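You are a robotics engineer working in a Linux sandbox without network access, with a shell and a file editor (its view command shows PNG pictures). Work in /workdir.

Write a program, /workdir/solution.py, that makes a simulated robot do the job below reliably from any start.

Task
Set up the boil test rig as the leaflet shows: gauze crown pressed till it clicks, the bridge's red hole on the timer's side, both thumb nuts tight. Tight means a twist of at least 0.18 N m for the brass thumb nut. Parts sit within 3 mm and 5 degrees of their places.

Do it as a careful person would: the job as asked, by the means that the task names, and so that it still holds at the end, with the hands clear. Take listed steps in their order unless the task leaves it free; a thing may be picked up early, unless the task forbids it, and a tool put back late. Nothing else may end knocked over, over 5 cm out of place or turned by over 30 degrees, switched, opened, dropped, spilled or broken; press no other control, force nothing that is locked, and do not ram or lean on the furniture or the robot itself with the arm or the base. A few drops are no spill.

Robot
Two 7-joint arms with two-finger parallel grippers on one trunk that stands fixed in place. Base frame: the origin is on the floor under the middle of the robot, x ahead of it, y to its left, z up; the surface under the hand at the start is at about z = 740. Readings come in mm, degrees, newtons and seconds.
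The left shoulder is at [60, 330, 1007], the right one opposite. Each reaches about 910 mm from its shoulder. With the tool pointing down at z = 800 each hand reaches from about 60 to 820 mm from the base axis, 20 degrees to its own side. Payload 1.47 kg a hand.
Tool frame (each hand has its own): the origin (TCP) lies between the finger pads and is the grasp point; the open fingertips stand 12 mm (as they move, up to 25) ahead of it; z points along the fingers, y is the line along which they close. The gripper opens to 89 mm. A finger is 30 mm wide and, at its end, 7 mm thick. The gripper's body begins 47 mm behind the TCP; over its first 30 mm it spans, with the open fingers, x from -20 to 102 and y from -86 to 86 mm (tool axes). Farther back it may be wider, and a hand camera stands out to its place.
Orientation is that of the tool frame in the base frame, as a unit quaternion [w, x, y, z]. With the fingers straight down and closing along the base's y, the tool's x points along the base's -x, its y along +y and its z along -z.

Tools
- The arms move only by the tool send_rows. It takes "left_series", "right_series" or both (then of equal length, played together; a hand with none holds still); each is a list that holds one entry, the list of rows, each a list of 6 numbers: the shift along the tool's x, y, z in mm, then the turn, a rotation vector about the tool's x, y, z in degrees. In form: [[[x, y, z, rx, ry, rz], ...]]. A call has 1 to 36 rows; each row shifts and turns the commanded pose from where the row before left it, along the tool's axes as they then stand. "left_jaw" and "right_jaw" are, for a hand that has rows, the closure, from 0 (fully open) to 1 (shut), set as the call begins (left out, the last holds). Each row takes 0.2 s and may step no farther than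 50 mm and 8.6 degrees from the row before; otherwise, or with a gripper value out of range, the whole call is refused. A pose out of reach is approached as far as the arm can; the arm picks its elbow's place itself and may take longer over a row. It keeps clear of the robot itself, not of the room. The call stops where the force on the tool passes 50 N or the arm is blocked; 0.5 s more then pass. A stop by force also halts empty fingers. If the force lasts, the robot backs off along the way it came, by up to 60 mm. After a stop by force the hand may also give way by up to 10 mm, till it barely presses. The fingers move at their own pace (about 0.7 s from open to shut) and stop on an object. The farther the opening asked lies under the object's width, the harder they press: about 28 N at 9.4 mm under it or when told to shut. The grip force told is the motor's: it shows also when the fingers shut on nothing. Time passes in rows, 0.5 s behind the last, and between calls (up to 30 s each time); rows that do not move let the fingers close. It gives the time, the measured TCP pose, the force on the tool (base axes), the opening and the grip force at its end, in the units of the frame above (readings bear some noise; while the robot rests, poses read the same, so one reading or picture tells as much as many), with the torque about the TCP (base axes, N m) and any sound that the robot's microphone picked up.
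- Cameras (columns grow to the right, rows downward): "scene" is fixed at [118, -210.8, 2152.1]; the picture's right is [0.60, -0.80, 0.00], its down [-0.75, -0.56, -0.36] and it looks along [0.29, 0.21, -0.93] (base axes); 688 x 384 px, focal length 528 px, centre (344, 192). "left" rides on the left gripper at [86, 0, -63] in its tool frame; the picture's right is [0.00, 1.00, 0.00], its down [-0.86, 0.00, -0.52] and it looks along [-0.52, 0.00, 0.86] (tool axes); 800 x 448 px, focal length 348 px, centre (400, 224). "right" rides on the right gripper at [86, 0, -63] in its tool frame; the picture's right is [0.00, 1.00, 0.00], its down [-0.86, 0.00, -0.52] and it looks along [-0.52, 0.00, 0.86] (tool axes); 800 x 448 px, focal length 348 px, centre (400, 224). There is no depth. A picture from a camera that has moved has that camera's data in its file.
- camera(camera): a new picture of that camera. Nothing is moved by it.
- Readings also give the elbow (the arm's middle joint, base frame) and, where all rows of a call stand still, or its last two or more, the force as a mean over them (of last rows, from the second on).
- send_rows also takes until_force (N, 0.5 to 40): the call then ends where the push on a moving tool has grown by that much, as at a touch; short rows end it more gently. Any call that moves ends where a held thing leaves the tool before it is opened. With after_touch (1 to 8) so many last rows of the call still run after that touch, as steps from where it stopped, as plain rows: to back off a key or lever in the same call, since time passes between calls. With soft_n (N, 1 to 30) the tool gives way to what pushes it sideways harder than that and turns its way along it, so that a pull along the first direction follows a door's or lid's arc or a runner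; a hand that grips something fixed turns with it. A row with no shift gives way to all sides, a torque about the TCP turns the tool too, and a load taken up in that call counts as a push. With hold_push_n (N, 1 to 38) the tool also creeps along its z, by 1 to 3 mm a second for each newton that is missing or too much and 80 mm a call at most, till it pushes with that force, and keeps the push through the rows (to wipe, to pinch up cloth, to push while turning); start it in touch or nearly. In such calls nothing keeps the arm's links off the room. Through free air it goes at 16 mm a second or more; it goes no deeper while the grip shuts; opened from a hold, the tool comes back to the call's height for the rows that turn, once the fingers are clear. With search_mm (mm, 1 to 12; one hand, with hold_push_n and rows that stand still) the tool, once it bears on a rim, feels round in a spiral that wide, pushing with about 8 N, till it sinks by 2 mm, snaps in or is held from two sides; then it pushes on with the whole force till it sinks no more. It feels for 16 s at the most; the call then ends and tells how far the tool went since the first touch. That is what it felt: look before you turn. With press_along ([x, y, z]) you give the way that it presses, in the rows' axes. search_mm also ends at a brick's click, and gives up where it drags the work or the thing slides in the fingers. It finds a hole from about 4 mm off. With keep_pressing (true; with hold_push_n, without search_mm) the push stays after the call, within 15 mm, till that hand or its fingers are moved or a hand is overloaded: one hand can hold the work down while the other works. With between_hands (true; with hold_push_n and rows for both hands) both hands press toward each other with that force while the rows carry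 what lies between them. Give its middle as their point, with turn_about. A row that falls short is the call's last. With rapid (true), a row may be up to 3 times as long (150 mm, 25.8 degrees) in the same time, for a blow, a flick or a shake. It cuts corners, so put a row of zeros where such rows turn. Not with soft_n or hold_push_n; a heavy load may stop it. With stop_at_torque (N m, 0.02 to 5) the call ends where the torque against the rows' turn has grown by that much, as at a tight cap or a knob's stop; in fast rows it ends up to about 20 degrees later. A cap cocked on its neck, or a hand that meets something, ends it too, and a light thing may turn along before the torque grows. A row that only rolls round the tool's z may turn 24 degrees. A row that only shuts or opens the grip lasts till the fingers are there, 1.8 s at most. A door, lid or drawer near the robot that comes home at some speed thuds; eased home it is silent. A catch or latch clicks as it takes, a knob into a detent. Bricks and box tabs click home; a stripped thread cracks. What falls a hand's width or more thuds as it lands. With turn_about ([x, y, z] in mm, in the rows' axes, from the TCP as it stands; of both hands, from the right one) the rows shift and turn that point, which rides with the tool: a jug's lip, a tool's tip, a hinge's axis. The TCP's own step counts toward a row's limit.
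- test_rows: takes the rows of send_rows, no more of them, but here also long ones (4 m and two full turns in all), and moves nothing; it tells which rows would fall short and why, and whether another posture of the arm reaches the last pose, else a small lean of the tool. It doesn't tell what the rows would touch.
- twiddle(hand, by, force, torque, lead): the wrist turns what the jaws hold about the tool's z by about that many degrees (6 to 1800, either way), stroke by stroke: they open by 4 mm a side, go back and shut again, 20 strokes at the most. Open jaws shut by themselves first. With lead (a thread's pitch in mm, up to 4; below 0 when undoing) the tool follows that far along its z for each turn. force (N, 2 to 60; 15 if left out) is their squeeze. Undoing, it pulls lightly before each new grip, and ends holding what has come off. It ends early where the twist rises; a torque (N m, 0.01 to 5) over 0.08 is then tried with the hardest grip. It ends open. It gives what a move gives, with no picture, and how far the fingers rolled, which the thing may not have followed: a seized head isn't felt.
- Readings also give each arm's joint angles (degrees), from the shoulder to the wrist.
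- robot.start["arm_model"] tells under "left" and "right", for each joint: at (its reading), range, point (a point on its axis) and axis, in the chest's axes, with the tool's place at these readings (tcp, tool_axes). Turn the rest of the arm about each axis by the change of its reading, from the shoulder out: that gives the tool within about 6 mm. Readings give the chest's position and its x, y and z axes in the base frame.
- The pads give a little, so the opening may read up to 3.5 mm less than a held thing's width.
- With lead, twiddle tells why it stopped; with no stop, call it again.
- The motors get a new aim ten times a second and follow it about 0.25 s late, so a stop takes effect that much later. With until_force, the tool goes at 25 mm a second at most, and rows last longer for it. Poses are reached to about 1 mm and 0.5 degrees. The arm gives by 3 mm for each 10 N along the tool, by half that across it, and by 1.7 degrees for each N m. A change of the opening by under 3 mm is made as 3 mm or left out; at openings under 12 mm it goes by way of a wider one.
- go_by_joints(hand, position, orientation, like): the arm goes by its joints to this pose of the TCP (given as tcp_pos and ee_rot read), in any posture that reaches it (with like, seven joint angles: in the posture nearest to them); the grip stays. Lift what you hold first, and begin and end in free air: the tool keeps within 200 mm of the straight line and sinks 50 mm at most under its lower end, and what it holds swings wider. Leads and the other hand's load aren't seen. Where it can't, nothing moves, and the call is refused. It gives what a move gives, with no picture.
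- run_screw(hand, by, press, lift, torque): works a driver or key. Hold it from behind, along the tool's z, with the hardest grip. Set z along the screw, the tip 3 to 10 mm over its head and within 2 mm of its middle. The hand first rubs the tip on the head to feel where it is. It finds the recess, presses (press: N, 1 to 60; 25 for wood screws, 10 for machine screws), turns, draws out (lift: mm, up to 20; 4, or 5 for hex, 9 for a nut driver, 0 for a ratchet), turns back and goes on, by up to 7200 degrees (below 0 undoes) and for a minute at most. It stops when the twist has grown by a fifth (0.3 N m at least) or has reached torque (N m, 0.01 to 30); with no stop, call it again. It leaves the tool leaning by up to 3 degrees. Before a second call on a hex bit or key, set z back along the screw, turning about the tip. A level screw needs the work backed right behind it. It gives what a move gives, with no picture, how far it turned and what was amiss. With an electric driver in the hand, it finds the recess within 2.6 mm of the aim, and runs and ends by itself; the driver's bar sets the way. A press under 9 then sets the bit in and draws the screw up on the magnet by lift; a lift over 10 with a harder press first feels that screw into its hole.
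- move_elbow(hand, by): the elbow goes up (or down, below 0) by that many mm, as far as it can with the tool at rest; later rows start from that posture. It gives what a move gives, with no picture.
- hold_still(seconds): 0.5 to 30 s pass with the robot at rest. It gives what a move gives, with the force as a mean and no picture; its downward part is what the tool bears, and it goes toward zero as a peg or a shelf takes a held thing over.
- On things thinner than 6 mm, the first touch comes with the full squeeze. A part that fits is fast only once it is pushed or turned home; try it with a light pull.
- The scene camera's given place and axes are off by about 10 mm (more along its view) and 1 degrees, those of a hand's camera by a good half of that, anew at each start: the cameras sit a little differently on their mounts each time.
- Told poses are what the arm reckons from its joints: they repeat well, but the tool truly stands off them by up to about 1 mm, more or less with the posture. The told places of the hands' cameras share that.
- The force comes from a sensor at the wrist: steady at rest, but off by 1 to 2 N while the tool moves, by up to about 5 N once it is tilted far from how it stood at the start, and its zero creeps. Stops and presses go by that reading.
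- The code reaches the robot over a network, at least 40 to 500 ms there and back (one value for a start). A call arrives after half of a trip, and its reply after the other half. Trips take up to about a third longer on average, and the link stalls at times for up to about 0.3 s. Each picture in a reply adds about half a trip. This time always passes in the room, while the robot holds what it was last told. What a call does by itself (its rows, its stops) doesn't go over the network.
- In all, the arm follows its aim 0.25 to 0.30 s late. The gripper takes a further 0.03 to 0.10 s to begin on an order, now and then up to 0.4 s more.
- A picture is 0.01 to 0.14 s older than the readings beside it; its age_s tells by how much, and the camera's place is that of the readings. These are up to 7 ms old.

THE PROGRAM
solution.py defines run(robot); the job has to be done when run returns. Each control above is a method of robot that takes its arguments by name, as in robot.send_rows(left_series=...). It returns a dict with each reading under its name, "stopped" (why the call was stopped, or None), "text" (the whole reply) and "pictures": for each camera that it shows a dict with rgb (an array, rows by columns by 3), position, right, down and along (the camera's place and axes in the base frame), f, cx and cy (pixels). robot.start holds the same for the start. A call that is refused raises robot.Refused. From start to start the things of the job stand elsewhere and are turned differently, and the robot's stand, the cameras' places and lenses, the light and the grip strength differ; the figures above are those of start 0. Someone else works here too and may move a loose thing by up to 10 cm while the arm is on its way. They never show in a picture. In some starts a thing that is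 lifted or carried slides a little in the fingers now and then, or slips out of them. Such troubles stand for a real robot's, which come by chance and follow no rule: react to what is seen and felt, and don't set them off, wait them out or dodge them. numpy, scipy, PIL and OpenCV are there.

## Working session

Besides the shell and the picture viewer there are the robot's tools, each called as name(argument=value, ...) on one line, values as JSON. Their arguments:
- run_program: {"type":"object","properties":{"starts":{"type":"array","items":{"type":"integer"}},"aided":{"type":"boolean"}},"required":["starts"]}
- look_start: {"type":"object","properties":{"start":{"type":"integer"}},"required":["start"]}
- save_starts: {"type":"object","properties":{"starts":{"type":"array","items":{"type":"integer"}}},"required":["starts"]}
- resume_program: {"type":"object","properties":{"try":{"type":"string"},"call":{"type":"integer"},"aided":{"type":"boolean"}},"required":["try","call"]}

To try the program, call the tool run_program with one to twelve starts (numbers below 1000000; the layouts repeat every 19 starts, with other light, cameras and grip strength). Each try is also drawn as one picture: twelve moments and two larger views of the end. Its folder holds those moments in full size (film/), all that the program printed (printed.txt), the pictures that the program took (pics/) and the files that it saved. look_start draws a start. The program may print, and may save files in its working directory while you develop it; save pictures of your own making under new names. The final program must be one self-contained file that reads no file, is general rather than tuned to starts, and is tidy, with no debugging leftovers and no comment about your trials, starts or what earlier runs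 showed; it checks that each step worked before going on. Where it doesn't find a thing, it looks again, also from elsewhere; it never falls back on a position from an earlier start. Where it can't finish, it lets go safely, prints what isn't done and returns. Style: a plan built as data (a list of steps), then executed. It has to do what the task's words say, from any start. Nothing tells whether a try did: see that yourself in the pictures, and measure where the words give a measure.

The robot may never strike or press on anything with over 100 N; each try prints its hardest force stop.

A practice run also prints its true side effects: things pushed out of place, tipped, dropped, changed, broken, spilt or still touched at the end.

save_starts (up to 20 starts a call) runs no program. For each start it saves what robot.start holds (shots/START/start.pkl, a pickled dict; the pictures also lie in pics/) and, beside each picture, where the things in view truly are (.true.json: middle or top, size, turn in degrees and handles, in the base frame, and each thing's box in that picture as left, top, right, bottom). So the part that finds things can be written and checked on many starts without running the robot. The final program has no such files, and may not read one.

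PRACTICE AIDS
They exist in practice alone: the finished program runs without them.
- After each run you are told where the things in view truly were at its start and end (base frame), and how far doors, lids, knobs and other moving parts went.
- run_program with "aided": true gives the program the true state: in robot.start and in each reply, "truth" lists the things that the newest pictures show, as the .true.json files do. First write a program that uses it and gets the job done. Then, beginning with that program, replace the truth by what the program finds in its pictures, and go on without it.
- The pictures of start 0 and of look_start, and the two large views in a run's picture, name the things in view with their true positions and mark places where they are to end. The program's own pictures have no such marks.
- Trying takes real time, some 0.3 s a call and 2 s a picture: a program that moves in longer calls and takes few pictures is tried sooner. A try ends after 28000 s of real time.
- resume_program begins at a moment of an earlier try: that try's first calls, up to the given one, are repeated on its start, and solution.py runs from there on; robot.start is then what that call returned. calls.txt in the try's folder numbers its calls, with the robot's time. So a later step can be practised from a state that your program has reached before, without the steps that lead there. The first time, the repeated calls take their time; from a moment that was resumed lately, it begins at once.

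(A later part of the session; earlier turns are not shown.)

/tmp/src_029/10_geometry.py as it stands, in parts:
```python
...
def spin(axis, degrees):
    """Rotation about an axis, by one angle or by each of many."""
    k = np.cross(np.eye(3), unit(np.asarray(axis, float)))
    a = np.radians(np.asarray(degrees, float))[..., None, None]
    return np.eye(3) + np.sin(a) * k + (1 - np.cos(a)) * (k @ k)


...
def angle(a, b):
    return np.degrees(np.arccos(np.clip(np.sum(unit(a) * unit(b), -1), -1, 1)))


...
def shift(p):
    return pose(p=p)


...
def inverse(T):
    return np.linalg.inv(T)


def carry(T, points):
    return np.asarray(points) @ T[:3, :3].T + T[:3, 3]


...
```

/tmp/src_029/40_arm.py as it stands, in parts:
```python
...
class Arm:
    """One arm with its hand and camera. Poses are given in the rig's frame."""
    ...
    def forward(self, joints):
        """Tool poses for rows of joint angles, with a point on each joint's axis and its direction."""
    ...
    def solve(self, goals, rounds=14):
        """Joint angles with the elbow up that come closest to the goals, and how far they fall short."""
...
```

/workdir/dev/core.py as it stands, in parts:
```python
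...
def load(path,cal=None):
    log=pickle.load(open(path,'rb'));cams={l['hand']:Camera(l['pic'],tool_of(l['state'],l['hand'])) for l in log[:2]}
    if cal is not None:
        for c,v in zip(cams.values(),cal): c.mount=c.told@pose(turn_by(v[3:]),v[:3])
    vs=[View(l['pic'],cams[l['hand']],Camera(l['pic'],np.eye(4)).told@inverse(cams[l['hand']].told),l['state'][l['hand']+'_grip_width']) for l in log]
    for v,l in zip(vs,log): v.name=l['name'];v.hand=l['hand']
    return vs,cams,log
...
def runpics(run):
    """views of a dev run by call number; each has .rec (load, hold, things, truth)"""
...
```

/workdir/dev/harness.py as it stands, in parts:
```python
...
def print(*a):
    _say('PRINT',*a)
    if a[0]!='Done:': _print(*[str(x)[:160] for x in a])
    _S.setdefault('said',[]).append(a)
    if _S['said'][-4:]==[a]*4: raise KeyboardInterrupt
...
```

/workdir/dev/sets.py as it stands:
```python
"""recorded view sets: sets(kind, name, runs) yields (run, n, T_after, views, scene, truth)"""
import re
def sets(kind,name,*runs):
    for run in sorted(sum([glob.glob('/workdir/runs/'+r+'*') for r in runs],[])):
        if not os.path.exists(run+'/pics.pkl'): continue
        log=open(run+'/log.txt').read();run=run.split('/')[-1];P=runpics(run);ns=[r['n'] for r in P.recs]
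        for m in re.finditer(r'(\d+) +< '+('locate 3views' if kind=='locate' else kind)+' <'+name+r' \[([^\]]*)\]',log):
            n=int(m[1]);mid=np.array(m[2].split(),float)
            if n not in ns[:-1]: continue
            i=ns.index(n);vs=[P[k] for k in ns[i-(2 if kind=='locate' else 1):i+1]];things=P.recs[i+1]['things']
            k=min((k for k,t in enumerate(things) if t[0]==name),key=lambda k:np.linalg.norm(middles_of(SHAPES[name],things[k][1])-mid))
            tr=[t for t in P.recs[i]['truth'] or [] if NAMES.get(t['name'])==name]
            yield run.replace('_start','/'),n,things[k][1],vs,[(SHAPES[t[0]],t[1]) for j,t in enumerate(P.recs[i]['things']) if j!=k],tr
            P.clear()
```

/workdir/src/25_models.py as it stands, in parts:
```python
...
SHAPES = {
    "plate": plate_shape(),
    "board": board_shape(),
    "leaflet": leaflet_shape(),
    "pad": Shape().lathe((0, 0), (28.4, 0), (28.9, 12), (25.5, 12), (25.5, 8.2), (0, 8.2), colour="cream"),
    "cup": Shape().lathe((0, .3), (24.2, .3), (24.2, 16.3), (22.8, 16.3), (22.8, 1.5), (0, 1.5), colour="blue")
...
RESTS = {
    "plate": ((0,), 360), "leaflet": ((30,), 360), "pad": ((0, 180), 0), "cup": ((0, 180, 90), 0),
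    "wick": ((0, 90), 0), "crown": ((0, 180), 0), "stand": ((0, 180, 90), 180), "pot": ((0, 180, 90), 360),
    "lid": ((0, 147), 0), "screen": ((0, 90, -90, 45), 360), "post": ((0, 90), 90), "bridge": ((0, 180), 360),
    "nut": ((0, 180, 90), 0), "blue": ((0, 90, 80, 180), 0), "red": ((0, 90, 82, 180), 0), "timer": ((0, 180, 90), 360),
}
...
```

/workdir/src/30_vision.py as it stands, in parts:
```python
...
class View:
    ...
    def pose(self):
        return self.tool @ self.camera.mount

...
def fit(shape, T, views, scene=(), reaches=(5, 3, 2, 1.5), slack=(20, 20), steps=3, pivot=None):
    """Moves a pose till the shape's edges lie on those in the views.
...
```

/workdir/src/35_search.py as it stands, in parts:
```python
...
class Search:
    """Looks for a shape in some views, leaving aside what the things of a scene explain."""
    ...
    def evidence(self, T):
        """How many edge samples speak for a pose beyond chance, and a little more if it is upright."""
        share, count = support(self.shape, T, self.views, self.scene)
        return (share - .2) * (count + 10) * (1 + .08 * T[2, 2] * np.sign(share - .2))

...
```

```bash
cd /workdir; cat > /tmp/pot.py <<'E'
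exec(open('/workdir/dev/core.py').read());exec(open('/workdir/dev/sets.py').read())
name=sys.argv[1];per=RESTS[name][1]
for kind in('check','locate'):
  for run,n,T,vs,scene,tr in sets(kind,name,'028','030'):
    if not tr or tr[0]['tilt']>3: continue
    s=Search(name,vs,scene);ty=tr[0]['yaw']+90
    yaw=lambda U:(np.degrees(np.arctan2(U[1,0],U[0,0]))-ty+per/2)%per-per/2
    t0=time.time();ds=np.arange(-8,9,1.)
    ev=np.array([s.evidence(T@pose(spin(Z,d))) for d in ds]);U=T@pose(spin(Z,ds[ev.argmax()]))
    V=fit(s.shape,U,vs,scene,(2,1.5),(3,3,.03,.01,.01,1),2)
    print(kind,run,n,'old %.1f scan %.1f refit %.1f'%(yaw(T),yaw(U),yaw(V)),'true %.1f'%((ty+180)%360-180),'ev',(ev-ev.max()).round(0).astype(int),'%.1fs'%(time.time()-t0),flush=True)
E
export OMP_NUM_THREADS=1; (python3 /tmp/pot.py pot > /tmp/o1 2>&1 &  python3 /tmp/pot.py stand > /tmp/o2 2>&1; wait); head -50 /tmp/o1 | cut -c1-170; head -50 /tmp/o2 | cut -c1-170
```

```text
check 028/38 269 old -0.0 scan 2.0 refit 1.6 true 0.0 ev [ -6 -10  -7  -8  -7 -10  -9  -5  -3  -1   0  -5  -4  -5  -5 -10 -12] 0.4s
check 028/40 217 old -0.2 scan -0.2 refit -0.2 true 0.0 ev [-18 -18 -17 -17 -14 -21 -18  -9   0  -5 -14 -18 -17 -18 -18 -24 -25] 0.5s
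check 028/41 261 old -0.4 scan -0.4 refit -0.5 true 0.0 ev [-20 -15 -11  -8 -17 -19 -13 -11   0  -6  -8 -17 -15 -17 -12 -21 -19] 0.5s
check 028/43 230 old 0.0 scan 0.0 refit 0.0 true 0.0 ev [-24 -21 -24 -18 -17 -19 -18 -16   0  -9 -18 -15 -18 -20 -21 -23 -24] 0.5s
check 028/44 236 old -0.5 scan -0.5 refit -0.7 true 0.0 ev [-16 -17 -19 -18 -19 -19 -16  -4   0  -7 -17 -17 -15 -15 -20 -22 -22] 0.5s
check 028/53 242 old -0.5 scan -0.5 refit -0.3 true 1.0 ev [-21 -20 -22 -20 -16 -17 -19 -18   0  -3  -9 -16 -14 -21 -20 -20 -18] 0.5s
check 028/54 226 old -0.1 scan -0.1 refit -0.2 true 0.0 ev [-19 -17 -15 -17 -17 -11  -9  -8   0  -6 -17 -14 -15 -15 -17 -17 -17] 0.4s
check 030/44 240 old -0.2 scan -0.2 refit -0.3 true 0.0 ev [-13 -16 -10 -15 -17 -15  -6  -2   0  -7 -14 -15 -15 -15 -16 -19 -19] 0.4s
check 030/45 273 old -0.2 scan -0.2 refit -0.3 true 0.0 ev [-21 -22 -22 -21 -23 -19 -19 -13   0 -12 -17 -17 -19 -24 -24 -21 -24] 0.4s
check 030/46 261 old -1.7 scan 0.3 refit 0.5 true 2.0 ev [-18 -17 -21 -21 -18 -16 -19 -16 -15 -15   0 -11 -16 -18 -13 -16 -20] 0.5s
check 030/47 309 old -0.4 scan -0.4 refit -0.5 true 0.0 ev [-21 -18 -19 -14 -19 -20 -18 -12   0  -5 -18 -16 -16 -19 -20 -22 -23] 0.4s
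check 030/48 240 old -0.3 scan -0.3 refit -0.4 true 0.0 ev [-22 -20 -19 -23 -25 -21 -15 -12   0  -3 -16 -18 -14 -16 -21 -26 -23] 0.4s
check 030/49 281 old 2.7 scan -0.3 refit -0.5 true -3.0 ev [-16  -9 -11 -13  -8   0  -6  -6  -6  -9 -13  -9 -11 -17 -19 -13 -14] 0.4s
check 030/51 259 old 3.4 scan -0.6 refit -0.6 true -3.0 ev [-14 -12 -14 -11   0  -8 -16 -15 -14  -9 -14 -11 -12 -18 -16 -14 -17] 0.4s
check 030/52 249 old 0.4 scan 0.4 refit 0.4 true 4.0 ev [-13 -15 -13 -11 -13 -13  -6  -2   0  -3  -8  -7 -12 -14 -12 -16 -17] 0.4s
check 030/52 259 old 0.6 scan 0.6 refit 0.6 true 4.0 ev [-16 -13 -17 -15 -14 -13 -13  -7   0  -9 -15 -11 -13 -17 -16 -15 -20] 0.4s
check 030/52 269 old -0.0 scan -0.0 refit -0.0 true 4.0 ev [-18 -18 -15 -15 -12 -14 -14 -10   0  -5 -13 -12 -13 -17 -15 -17 -19] 0.4s
check 030/52 318 old 0.0 scan 1.0 refit 0.8 true 0.0 ev [-16 -18 -12  -8 -13 -14 -11  -8  -1   0 -12 -11  -8 -10 -14 -17 -15] 0.4s
check 030/55 269 old -0.1 scan 0.9 refit 0.9 true 0.0 ev [-25 -20 -12 -20 -24 -20 -15 -17  -5   0 -16 -18 -21 -12 -19 -21 -18] 0.4s
check 030/56 375 old -0.1 scan -0.1 refit -0.2 true 0.0 ev [-17 -17 -15 -19 -17 -16 -12  -9   0  -4 -15 -18 -14 -15 -19 -22 -19] 0.4s
check 030/63 236 old -0.5 scan -0.5 refit -0.6 true 0.0 ev [-18 -19 -20 -17 -23 -23 -19  -8   0  -4 -15 -15 -17 -17 -21 -23 -22] 0.4s
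locate 028/38 253 old -0.2 scan -0.2 refit -0.2 true -15.0 ev [-25 -26 -23 -19 -19 -13 -11  -9   0  -8 -10 -20 -27 -31 -30 -32 -30] 0.5s
locate 028/40 201 old -0.2 scan -0.2 refit -0.2 true 14.0 ev [-37 -33 -32 -28 -29 -27 -23 -11   0 -18 -32 -26 -28 -27 -35 -35 -39] 0.5s
locate 028/41 239 old -0.3 scan -0.3 refit -0.3 true -86.0 ev [-26 -26 -19 -21 -21 -23 -16  -9   0 -16 -21 -23 -20 -24 -20 -24 -26] 0.5s
locate 028/43 213 old 0.1 scan 0.1 refit 0.1 true -168.0 ev [-29 -26 -33 -31 -19 -20 -17  -8   0 -11 -22 -24 -29 -26 -32 -30 -32] 0.5s
locate 028/44 220 old -0.1 scan -0.1 refit -0.1 true 85.0 ev [-32 -31 -33 -34 -28 -22 -25 -21   0 -21 -35 -38 -31 -27 -33 -36 -35] 0.5s
locate 028/53 225 old -0.3 scan -0.3 refit -0.3 true -6.0 ev [-37 -31 -28 -24 -15 -19 -19  -8   0 -11 -27 -22 -24 -27 -26 -30 -32] 0.6s
locate 028/54 210 old 0.5 scan 0.5 refit 0.6 true 0.0 ev [-21 -19 -13 -13 -16 -22 -14  -5   0  -8 -14 -16 -16 -17 -17 -19 -22] 0.4s
locate 030/44 224 old -0.1 scan -0.1 refit -0.1 true 85.0 ev [-31 -29 -31 -25 -24 -22 -24 -15   0  -9 -15 -22 -22 -21 -28 -31 -31] 0.4s
locate 030/45 257 old -0.3 scan -0.3 refit -0.5 true 9.0 ev [-39 -38 -40 -37 -37 -35 -33 -16   0 -19 -31 -25 -31 -39 -40 -37 -37] 0.4s
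locate 030/48 221 old 0.3 scan 0.3 refit 0.2 true -120.0 ev [-22 -24 -21 -17 -17 -20 -12  -4   0 -14 -21 -24 -21 -21 -28 -28 -26] 0.4s
locate 030/49 263 old -0.3 scan -0.3 refit -0.3 true -170.0 ev [-40 -37 -41 -36 -28 -29 -26 -11   0 -14 -24 -26 -24 -36 -37 -39 -42] 0.4s
locate 030/51 242 old 0.1 scan 0.1 refit 0.1 true -136.0 ev [-33 -30 -29 -34 -26 -19 -16 -19   0  -8 -22 -28 -26 -29 -30 -33 -35] 0.5s
locate 030/52 233 old -3.8 scan 0.2 refit 0.4 true 0.0 ev [-25 -24 -27 -22 -20 -20 -16 -10 -10 -11 -13  -9   0  -6 -14 -18 -18] 0.4s
locate 030/52 255 old -0.2 scan -0.2 refit -0.3 true 4.0 ev [-32 -28 -31 -25 -26 -29 -29 -17   0 -18 -25 -23 -22 -24 -29 -27 -29] 0.5s
locate 030/52 265 old -0.2 scan -0.2 refit -0.2 true 4.0 ev [-32 -33 -26 -19 -23 -28 -31 -23   0 -16 -25 -22 -21 -25 -29 -28 -29] 0.5s
locate 030/52 299 old -0.1 scan -0.1 refit -0.1 true 4.0 ev [-34 -37 -37 -32 -32 -30 -26 -16   0 -17 -28 -32 -26 -33 -38 -33 -33] 0.7s
locate 030/52 305 old 0.2 scan 0.2 refit -0.0 true 4.0 ev [-29 -34 -31 -25 -30 -29 -20 -10   0 -17 -20 -27 -30 -30 -24 -29 -32] 0.7s
locate 030/55 253 old 0.6 scan 0.6 refit 0.7 true -156.0 ev [-24 -33 -29 -28 -26 -25 -18 -11   0 -12 -19 -24 -21 -23 -29 -28 -29] 0.4s
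locate 030/56 359 old -0.5 scan -0.5 refit -0.5 true 176.0 ev [-27 -26 -27 -27 -26 -23 -18  -9   0 -18 -15 -17 -20 -21 -20 -29 -29] 0.4s
locate 030/63 220 old -0.3 scan -0.3 refit -0.3 true 85.0 ev [-38 -33 -27 -26 -27 -18 -19 -10   0 -15 -23 -30 -29 -29 -32 -33 -29] 0.5s
check 028/38 244 old -0.3 scan -0.3 refit -0.2 true 0.0 ev [-184 -181 -173 -173 -146 -119  -86  -44    0  -33  -65 -106 -144 -169 -191 -197 -195] 0.5s
check 028/40 194 old 0.3 scan 0.3 refit 0.3 true -180.0 ev [-277 -270 -278 -263 -246 -206 -159 -136    0 -111 -152 -199 -241 -268 -265 -280 -278] 0.5s
check 028/41 231 old 0.2 scan 0.2 refit 0.2 true 0.0 ev [-271 -261 -256 -240 -217 -188 -154 -112    0 -107 -121 -181 -215 -225 -235 -244 -244] 0.7s
check 028/43 205 old 0.3 scan 0.3 refit 0.3 true -180.0 ev [-275 -270 -264 -248 -229 -186 -141 -107    0 -115 -149 -185 -218 -235 -254 -260 -279] 0.7s
check 028/44 213 old 0.2 scan 0.2 refit 0.2 true 0.0 ev [-228 -233 -250 -228 -209 -157 -103 -104    0  -93 -112 -161 -196 -210 -233 -243 -233] 0.6s
check 028/53 216 old 0.5 scan 0.5 refit 0.5 true 0.0 ev [-215 -217 -224 -210 -202 -173 -114  -72    0  -90 -113 -154 -173 -192 -201 -212 -227] 0.7s
check 028/54 203 old -0.1 scan -0.1 refit -0.0 true 0.0 ev [-211 -205 -196 -188 -166 -149 -119  -79    0  -62  -85 -130 -161 -174 -186 -187 -193] 0.6s
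check 030/44 217 old -0.6 scan -0.6 refit -0.5 true 0.0 ev [-209 -210 -195 -182 -172 -152 -113  -73    0  -54  -46 -109 -158 -187 -194 -191 -188] 0.6s
check 030/45 250 old -0.1 scan -0.1 refit -0.0 true -180.0 ev [-268 -270 -257 -242 -239 -197 -144 -110    0  -99 -118 -186 -234 -248 -268 -267 -270] 0.6s
check 030/46 235 old -0.0 scan -0.0 refit 0.1 true 0.0 ev [-192 -178 -169 -154 -142 -118  -76  -65    0  -48  -56 -111 -151 -174 -188 -184 -182] 0.7s
check 030/47 224 old 0.6 scan 0.6 refit 0.5 true 174.0 ev [-192 -191 -172 -158 -140 -118  -95  -98    0 -119  -90 -120 -150 -174 -195 -185 -195] 0.5s
check 030/47 246 old -0.0 scan -0.0 refit -0.0 true -180.0 ev [-241 -234 -238 -236 -235 -194 -168 -109    0 -110 -159 -202 -218 -243 -246 -251 -251] 0.6s
check 030/48 214 old -0.2 scan -0.2 refit -0.2 true -180.0 ev [-230 -239 -233 -216 -202 -169 -123 -106    0  -91 -146 -181 -213 -232 -243 -241 -239] 0.7s
check 030/49 234 old -0.1 scan -0.1 refit -0.1 true 0.0 ev [-236 -225 -214 -200 -191 -142 -101  -82    0  -79 -107 -161 -182 -184 -205 -220 -238] 0.7s
check 030/51 232 old 0.2 scan 0.2 refit 0.3 true 0.0 ev [-188 -189 -183 -181 -170 -135 -101  -73    0  -65  -81 -132 -159 -176 -188 -191 -197] 0.6s
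check 030/52 224 old -0.1 scan -0.1 refit -0.1 true -180.0 ev [-210 -206 -196 -179 -154 -137  -71  -55    0  -57 -100 -154 -178 -178 -183 -188 -193] 0.6s
check 030/55 243 old -0.3 scan -0.3 refit -0.2 true 0.0 ev [-231 -217 -210 -214 -192 -149 -114  -90    0  -89 -118 -165 -171 -182 -192 -192 -211] 0.6s
check 030/56 349 old -19.8 scan -19.8 refit -19.8 true -160.0 ev [-179 -169 -173 -172 -140 -112  -92  -92    0  -87 -103 -108 -133 -134 -153 -158 -155] 0.5s
check 030/63 213 old -0.2 scan -0.2 refit -0.1 true 0.0 ev [-234 -228 -221 -215 -198 -156 -127  -93    0  -61 -104 -153 -189 -219 -222 -237 -242] 0.5s
locate 028/38 226 old -0.2 scan -0.2 refit -0.2 true 165.0 ev [-479 -473 -448 -423 -390 -344 -248 -208    0 -214 -252 -342 -411 -470 -482 -479 -500] 0.8s
locate 028/40 178 old -0.4 scan -0.4 refit -0.4 true 13.0 ev [-489 -504 -487 -477 -440 -345 -241 -234    0 -223 -240 -344 -430 -466 -489 -494 -497] 0.6s
locate 028/41 213 old -0.4 scan -0.4 refit -0.4 true -124.0 ev [-593 -569 -545 -538 -512 -431 -314 -284    0 -295 -324 -436 -495 -531 -564 -582 -593] 0.6s
locate 028/43 186 old 0.3 scan 0.3 refit 0.3 true 83.0 ev [-489 -482 -477 -465 -395 -314 -254 -234    0 -219 -263 -347 -408 -456 -465 -484 -492] 0.7s
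locate 028/44 197 old 0.5 scan 0.5 refit 0.5 true 116.0 ev [-536 -525 -532 -506 -485 -393 -315 -256    0 -281 -280 -358 -475 -518 -556 -546 -537] 0.8s
locate 028/53 80 old -0.1 scan -0.1 refit -0.1 true -43.0 ev [-374 -374 -351 -339 -303 -214 -123 -103    0 -147 -156 -231 -299 -355 -397 -418 -421] 0.8s
locate 028/53 199 old -0.2 scan -0.2 refit -0.2 true -43.0 ev [-379 -376 -378 -363 -339 -292 -180 -134    0 -160 -175 -263 -325 -366 -368 -379 -382] 0.8s
locate 028/54 185 old -0.4 scan -0.4 refit -0.4 true 118.0 ev [-354 -360 -352 -342 -309 -233 -144 -136    0  -87 -110 -202 -274 -329 -357 -363 -352] 0.7s
locate 030/44 199 old 0.6 scan 0.6 refit 0.6 true 116.0 ev [-536 -506 -497 -490 -477 -378 -306 -275    0 -289 -281 -352 -435 -510 -510 -520 -526] 0.8s
locate 030/45 234 old 0.1 scan 0.1 refit 0.1 true 0.0 ev [-482 -472 -482 -481 -457 -354 -206 -207    0 -209 -244 -364 -465 -481 -484 -489 -508] 0.7s
locate 030/46 219 old 0.0 scan 0.0 refit 0.0 true 0.0 ev [-343 -339 -338 -331 -270 -183  -98  -57    0  -86  -91 -223 -313 -364 -377 -380 -368] 0.8s
locate 030/47 207 old -0.5 scan -0.5 refit -0.5 true 50.0 ev [-499 -499 -482 -445 -409 -326 -245 -243    0 -222 -225 -345 -445 -465 -480 -472 -468] 0.8s
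locate 030/47 233 old 0.6 scan 0.6 refit 0.7 true 174.0 ev [-304 -312 -313 -299 -294 -242 -137 -110    0 -138 -150 -195 -259 -272 -302 -323 -323] 1.0s
locate 030/48 197 old -0.5 scan -0.5 refit -0.5 true 82.0 ev [-520 -514 -503 -474 -448 -371 -267 -249    0 -259 -297 -367 -455 -487 -505 -529 -538] 0.8s
locate 030/49 218 old 0.5 scan 0.5 refit 0.5 true -59.0 ev [-515 -521 -515 -491 -448 -347 -244 -229    0 -238 -250 -341 -440 -499 -526 -526 -524] 0.8s
locate 030/51 216 old 0.2 scan 0.2 refit 0.2 true -43.0 ev [-416 -399 -395 -403 -378 -298 -156 -135    0  -92 -149 -250 -344 -390 -400 -405 -406] 0.8s
locate 030/52 206 old -0.2 scan -0.2 refit -0.2 true -96.0 ev [-444 -439 -432 -418 -372 -284 -186 -188    0 -164 -180 -306 -400 -436 -441 -442 -437] 0.8s
locate 030/55 227 old -0.3 scan -0.3 refit -0.3 true 54.0 ev [-407 -396 -402 -376 -356 -291 -222 -189    0 -178 -206 -279 -362 -396 -436 -432 -414] 0.8s
locate 030/63 197 old 0.6 scan 0.6 refit 0.6 true 116.0 ev [-438 -431 -435 -439 -400 -315 -210 -209    0 -189 -211 -276 -384 -417 -433 -461 -460] 0.8s
```

```bash
cd /workdir; cat > /tmp/w.py <<'E'
exec(open('/workdir/dev/core.py').read())
class Rb: start=pickle.load(open('shots/0/start.pkl','rb'))
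a=Arm(Rb,'left')
for j in ([0,25,0,95,0,70,0],[0,25,0,95,0,70,90],[0,25,0,95,40,120,0]):
    T,p,ax=a.forward(np.array([j],float));print(j);print(np.c_[carry(inverse(T[0]),p[0]),ax[0]@T[0][:3,:3]][3:])
E
python3 /tmp/w.py; grep -n "PRINT\|STAGE\|stopped\|Stopped" runs/030_start45/log.txt | cut -c1-220 | head -60
```

```text
[0, 25, 0, 95, 0, 70, 0]
[[-424.41    0.13 -291.19    0.     -1.     -0.  ]
 [ -76.04    0.17 -246.83   -0.94   -0.     -0.34]
 [ -76.04    0.17 -246.83   -0.     -1.     -0.  ]
 [  -0.05    0.06 -149.8    -0.     -0.     -1.  ]]
[0, 25, 0, 95, 0, 70, 90]
[[  -0.12 -424.3  -291.19    1.      0.     -0.  ]
 [  -0.16  -75.93 -246.83    0.     -0.94   -0.34]
 [  -0.16  -75.93 -246.83    1.     -0.     -0.  ]
 [  -0.05    0.06 -149.8    -0.     -0.     -1.  ]]
[0, 25, 0, 95, 40, 120, 0]
[[-343.02  -49.66  -24.19   -0.32   -0.77   -0.56]
 [ -76.04    0.17 -246.83   -0.87   -0.      0.5 ]
 [ -76.04    0.17 -246.83   -0.     -1.     -0.  ]
 [  -0.05    0.06 -149.8    -0.     -0.     -1.  ]]
7:  28 . r until_force=3 p [-53.3 -89.7 31.3] F [-0.1 -0.3 0. ] w 0.0 18.2 stopped in row 7 TOUCH
13:  65 . l until_force=3 p [-53. 90.1 27.5] F [-0.3 0.2 0.5] w 0.0 17.8 stopped in row 8 TOUCH
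41: 101 PRINT heat pad in the inner ring: the pad does not show where it was
55: 130 . l until_force=3.0 p [0.7 1.5 28.1] F [-0.2 -0.4 0.8] w 57.6 20.8 stopped in row 8 TOUCH
60: 137 PRINT Done: heat pad in the inner ring
79: 170 . l until_force=3.0 p [-0.5 -0.6 36.5] F [-0.1 -0.1 0.9] w 52.0 20.2 stopped in row 9 TOUCH
83: 176 PRINT Done: burner cup on the pad
98: 193 . l until_force=3.0 p [0.8 1.9 50.4] F [-0.3 -0.3 1.2] w 34.8 2.9 stopped in row 11 TOUCH
102: 199 PRINT Done: wick in the cup
117: 215 . l until_force=3.0 p [0.6 -0.5 47.4] F [-0.5 -0.1 1. ] w 52.4 20.4 stopped in row 12 TOUCH
122: 221 . r until_force=3.0 p [1. -0.7 61.4] F [1. -0.9 0.1] w 35.6 0.0 stopped in row 8 TOUCH
125: 228 PRINT Done: gauze crown clicked onto the cup
140: 244 . l until_force=3.0 p [0.5 0.8 52.4] F [-0.4 0.3 0.5] w 73.2 22.8 stopped in row 19 TOUCH
144: 250 PRINT Done: mesh stand round the burner
159: 267 . r until_force=3.0 p [2.6 0.4 114.6] F [1.5 -0.9 -0.9] w 63.2 23.4 stopped in row 9 TOUCH
163: 273 PRINT Done: pot on the stand
179: 293 . r until_force=3.0 p [-0.8 2. 144.5] F [1.8 -0.9 -0.5] w 17.6 20.9 stopped in row 9 TOUCH
183: 299 PRINT Done: lid on the pot
194: 359 > take Move(left screen c29.2 w3 p-135 lean62/57 STAGE) [1482s/5019s]
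202: 368 . l until_force=3.0 p [-76.9 321.4 33.8] F [-0.6 -0.3 -0.4] w 3.6 21.9 stopped in row 14 TOUCH
207: 377 > take Move(right screen c15.7 w3 p45 lean57/45 STAGE) [1555s/5137s]
213: 383 PRINT far windscreen in the groove: the fingers did not get round the screen
220: 390 > take Move(left screen c15.1 w3 p45 lean57/45 STAGE) [1624s/5239s]
225: 393 PRINT far windscreen in the groove: the left hand did not get where it was sent
234: 402 > take Move(left screen c14.8 w3 p45 lean57/45 STAGE) [1678s/5324s]
238: 404 PRINT far windscreen in the groove: the left hand did not get where it was sent
260: 435 > take Move(left screen c15.0 w3 p45 lean57/45 STAGE) [1816s/5585s]
271: 445 . l until_force=3.0 p [12.2 249.1 82.1] F [0. -0.5 -0.4] w 4.4 22.0 hardest press of base, trunk or arm so far: 37 N stopped in row 14 TOUCH
297: 468 . l until_force=3.0 p [50.5 31.3 100.7] F [0.1 -0.5 0.2] w 3.6 21.6 hardest press of base, trunk or arm so far: 37 N stopped in row 9 TOUCH
305: 475 PRINT Done: far windscreen in the groove
328: 494 . r until_force=3.0 p [-57.3 -8.2 105. ] F [1.6 -1.8 -0.8] w 3.6 21.7 hardest press of base, trunk or arm so far: 37 N stopped in row 9 TOUCH
338: 503 PRINT Done: near windscreen in the groove
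360: 520 . r until_force=3.0 p [0.6 94.6 131.1] F [1.3 -1.6 -0.9] w 14.0 24.2 hardest press of base, trunk or arm so far: 37 N stopped in row 16 TOUCH
368: 527 PRINT Done: left post in its socket
389: 544 . r until_force=3.0 p [0.2 -95.3 130. ] F [1.2 -1.8 -0.4] w 14.0 23.6 hardest press of base, trunk or arm so far: 37 N stopped in row 17 TOUCH
397: 551 PRINT Done: right post in its socket
418: 568 . r until_force=3.0 p [0.4 39.8 166.4] F [1.2 -2.1 -0.4] w 30.0 23.3 hardest press of base, trunk or arm so far: 37 N stopped in row 13 TOUCH
425: 574 PRINT Done: bridge on the posts, red hole on the timer's side
447: 592 . l until_force=3.0 p [0.8 95.6 187.9] F [0.4 0. -0.2] w 29.6 22.4 hardest press of base, trunk or arm so far: 37 N stopped in row 9 TOUCH
476: 618 . l twiddle by=240 torque=0.26 lead=1.25 p [0.7 95.2 181. ] F [0. 0. -0.6] w 44.0 0.1 hardest press of base, trunk or arm so far: 37 N fingers rolled: 63.0 strokes: 3 stopped: the twist at the wrist rose to the 
484: 626 PRINT Done: left thumb nut tight
506: 644 . r until_force=3.0 p [0.2 -95.4 187.3] F [1.3 -1.8 -0.4] w 30.0 23.0 hardest press of base, trunk or arm so far: 37 N stopped in row 10 TOUCH
509: 646 . r until_force=4 p [-0.7 -94.3 186.7] F [1. -1.5 -2.9] w 29.6 22.7 hardest press of base, trunk or arm so far: 37 N stopped in row 4 TOUCH
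536: 671 . r twiddle by=240 torque=0.26 lead=1.25 p [0.2 -94.5 179.9] F [1.3 -2. -0.6] w 45.6 0.1 hardest press of base, trunk or arm so far: 37 N fingers rolled: 10.0 strokes: 2 stopped: the twist at the wrist rose to t
547: 682 PRINT Done: right thumb nut tight
568: 699 . r until_force=3.0 p [-0. -1.5 180.8] F [0.8 -1.8 -0.3] w 33.5 20.3 hardest press of base, trunk or arm so far: 37 N stopped in row 35 TOUCH
575: 705 PRINT Done: blue thermometer in the blue hole
596: 722 . r until_force=3.0 p [-0.4 -61.9 171.6] F [1.3 -3. -0.2] w 33.5 20.9 hardest press of base, trunk or arm so far: 37 N stopped in row 6 TOUCH
606: 731 PRINT Done: red thermometer in the red hole
630: 750 . r until_force=3.0 p [-51.3 -90.4 39.6] F [0.8 -1.6 -0.4] w 44.0 21.6 hardest press of base, trunk or arm so far: 37 N stopped in row 9 TOUCH
635: 753 . r until_force=3.0 p [-51. -90.4 40.1] F [0.7 -1.7 -0.5] w 44.0 21.7 hardest press of base, trunk or arm so far: 37 N stopped in row 8 TOUCH
640: 756 . r until_force=3.0 p [-48.1 -89.3 41. ] F [1.8 -1.7 -0.5] w 44.0 21.6 hardest press of base, trunk or arm so far: 37 N stopped in row 8 TOUCH
645: 759 . r until_force=3.0 p [-51.8 -89.8 36.1] F [1.5 -1.5 -0.6] w 44.0 21.5 hardest press of base, trunk or arm so far: 37 N stopped in row 9 TOUCH
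655: 767 PRINT Done: timer in its frame
```

```bash
cd /workdir; sed -n '220,226p;260,272p' runs/030_start45/log.txt | cut -c1-330; grep -n "^43[5-9]\|^44[0-5]" runs/030_start45/calls.txt | cut -c1-200
```

```text
 390 > take Move(left screen c15.1 w3 p45 lean57/45 STAGE) [1624s/5239s]
 391 . l p [-21.7 360.3 135.4] F [-0.1 -0.4 -0.6] w 88.8 0.1 hardest press of base, trunk or arm so far: 37 N
 392 . l left_jaw=0.82 p [-68.5 207.3 57.4] F [-0.4 -0.4 -0.1] w 15.6 0.0 hardest press of base, trunk or arm so far: 37 N
 393 . l until_force=8 p [-68.4 207.8 55. ] F [0. -0.2 -0.6] w 15.6 0.0 hardest press of base, trunk or arm so far: 37 N
 393 SWING FAILED goal [-62.9 205.3 55.9 -100. -71.3 -5.5] at [-68.4 207.8 55. -99.9 -71. -4.9] J [42.4 72.5 -28.3 41.9 -5.1 117.6 91.2] want [32.1 72.2 0. 37. -26.8 121.8 99.8] time: 1656.1 | left_tcp_pos: [546.0, 157.5, 817.2] | left_ee_rot: [-0.48, 0.714, 0.509, 0.034] | left_contact_force: [0.0, -0.2, -0.6] | left_ft_torque:
 393 PRINT far windscreen in the groove: the left hand did not get where it was sent
 394 . l p [-68.4 208.1 95.5] F [0. -0.2 -0.6] w 15.6 0.0 hardest press of base, trunk or arm so far: 37 N
 435 > take Move(left screen c15.0 w3 p45 lean57/45 STAGE) [1816s/5585s]
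 436 . l left_jaw=0.82 p [-68.6 207.9 57.2] F [0.1 -0.4 -0.2] w 15.9 0.1 hardest press of base, trunk or arm so far: 37 N
 437 . l until_force=8 p [-68.3 206.1 55.4] F [-0.1 -0.3 -0.5] w 15.9 0.1 hardest press of base, trunk or arm so far: 37 N
 438 support 0.44/133 [-40.2 324.9 -13.6]
 439 . l until_force=5 p [-80.6 235.3 33. ] F [0.1 -0.4 -0.2] w 15.9 0.1 hardest press of base, trunk or arm so far: 37 N
 440 . l left_jaw=1.0 p [-80.6 235.1 33.2] F [-0.2 -0.4 0. ] w 4.4 21.9 hardest press of base, trunk or arm so far: 37 N
 441 < inspect [46.5 37.6 91. -144.5 52.6 59.7] err[-1. -0.4 -5. ] t90/89 0.20/97 0.20 0.26 0.20 0.18 0.16 0.27
 442 . l until_force=12 p [-81. 235.3 63.1] F [-0.1 -0.3 -0.9] w 4.4 21.7 hardest press of base, trunk or arm so far: 37 N
 443 < inspect [46.4 35.9 91.6 -142.2 54.2 58.2] err[-1.8 -0.5 -4.2] t89/89 0.19/97 0.20 0.31 0.22 0.17 0.16 0.15
 443 > lay left [12.4 249. 81.9 -105.8 96.9 43.8] 3.00 [1856s/5621s]
 444 . l p [12.3 248.2 117.9] F [-0.2 -0.4 -1. ] w 4.4 21.8 hardest press of base, trunk or arm so far: 37 N
 445 . l until_force=3.0 p [12.2 249.1 82.1] F [0. -0.5 -0.4] w 4.4 22.0 hardest press of base, trunk or arm so far: 37 N stopped in row 14 TOUCH
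 445 < lower 6.13 
435:435 1815.8 s camera
436:436 1846.5 s send_rows
437:437 1847.7 s send_rows
438:438 1848.0 s camera
439:439 1851.0 s send_rows
440:440 1852.3 s send_rows
441:441 1852.6 s camera
442:442 1855.8 s send_rows
443:443 1856.1 s camera
444:444 1865.4 s send_rows
445:445 1869.1 s send_rows
```

```bash
cd /workdir; sed -n '203,219p' runs/030_start45/log.txt | cut -c1-260; cat > /tmp/w.py <<'E'
exec(open('/workdir/dev/core.py').read())
class Rb: start=pickle.load(open('shots/0/start.pkl','rb'))
P=runpics('030_start45')
for r in P.recs:
    if 360<r['n']<445:
        a=Arm(Rb,r['hand']);a.rig=r['rig'];T=r['tool']
        if angle(T[:3,2],-Z)<30: continue
        J=a.solve(T[None])[0];p=a.forward(J)[1][0]
        pts=np.vstack([carry(U,SHAPES[n].skin) for n,U,l in r['things'] if n in('lid','pot')]);t=cKDTree(pts)
        T2=T@shift(40*Z);p2=a.forward(a.solve(T2[None])[0])[1][0]
        print(r['n'],r['hand'],T[:3,3],'wrist',p[5],'d %.0f'%t.query(p[5])[0],'fore %.0f'%t.query(np.linspace(p[3],p[5],20))[0].min(),'| in: d %.0f fore %.0f'%(t.query(p2[5])[0],t.query(np.linspace(p2[3],p2[5],20))[0].min()),p2[5])
E
python3 /tmp/w.py
```

```text
 368 < lower 5.80 
 369 . l left_jaw=0.82 p [-76.8 321.5 34. ] F [-0.3 -0.1 -0.2] w 15.9 0.0
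 377 < examine ([-40.9 313.2 -14. 72.6 -67.2 72.8] 0.51) 0.62/677 0.44 0.63 0.44 0.63 0.46 0.61
 377 < locate 3views <screen [-37.5 270. 24.5] t90>err[-0. -0.2 -0.6] t90/90
 377 > take Move(right screen c15.7 w3 p45 lean57/45 STAGE) [1555s/5137s]
 378 foot r [-49.5 191.9 55.6] lean 57 back 14
 380 support 0.46/189 [-40.6 312.7 -14. ]
 381 . r until_force=5 p [-58.8 218.7 52.5] F [0.6 -3. -1.4] w 15.6 0.1 the right forearm leant on something, up to 36 N hardest press of base, trunk or arm so far: 36 N
 382 . r right_jaw=0.82 p [-58.8 218.7 52.5] F [0.4 -2.8 -1.3] w 15.6 0.0 the right forearm leant on something, up to 36 N hardest press of base, trunk or arm so far: 36 N
 383 . r p [-60.7 191.8 36.8] F [0.7 -2.5 -1.2] w 15.6 0.0 the right forearm leant on something, up to 39 N hardest press of base, trunk or arm so far: 37 N
 383 PRINT far windscreen in the groove: the fingers did not get round the screen
 384 . r p [-316.4 -488.5 288.4] F [1.5 -1.6 -1.5] w 15.6 0.0 hardest press of base, trunk or arm so far: 37 N
 385 . l left_jaw=0.0 p [-49.4 250. 160.5] F [0.1 -0.4 -0.7] w 88.8 0.2 hardest press of base, trunk or arm so far: 37 N
 387 . l left_jaw=0.0 p [23.1 270.6 148.4] F [0.1 -0.4 -0.5] w 88.8 0.2 hardest press of base, trunk or arm so far: 37 N
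 389 . l left_jaw=0.0 p [-21.1 360.8 127.8] F [-0.2 -0.5 -0.7] w 88.8 0.1 hardest press of base, trunk or arm so far: 37 N
 390 < examine ([-40.7 325. -13.6 67.9 -70.2 67.8] 0.55) 0.65/639 0.47 0.66 0.49 0.66 0.13 0.66
 390 < locate 3views <screen [-42.2 281.6 24.8] t90>err[0.4 -0.5 -0.2] t90/90
361 left [ 20.89 188.86  55.36] wrist [ 84.14 383.41 213.03] d 373 fore 368 | in: d 334 fore 334 [ 65.79 350.87 197.84]
364 left [  0.39 159.23  36.36] wrist [ 67.51 350.7  196.18] d 334 fore 334 | in: d 297 fore 297 [ 48.44 319.27 180.03]
366 left [  0.79 159.63  66.46] wrist [ 65.99 352.08 225.91] d 343 fore 343 | in: d 306 fore 306 [ 47.   320.69 209.59]
380 right [-48.43 191.37  55.27] wrist [ 11.69   1.48 219.67] d 87 fore 87 | in: d 70 fore 70 [ -8.47  29.23 199.05]
438 left [-68.25 206.06  55.36] wrist [-13.71  38.42 244.06] d 116 fore 116 | in: d 113 fore 113 [-27.58  70.75 224.41]
441 left [-80.55 235.1   33.16] wrist [-21.12  71.97 224.32] d 113 fore 113 | in: d 116 fore 116 [-36.51 102.73 203.68]
443 left [-80.95 235.31  63.06] wrist [-22.04  71.42 253.74] d 138 fore 138 | in: d 139 fore 139 [-37.5  102.19 233.16]
```

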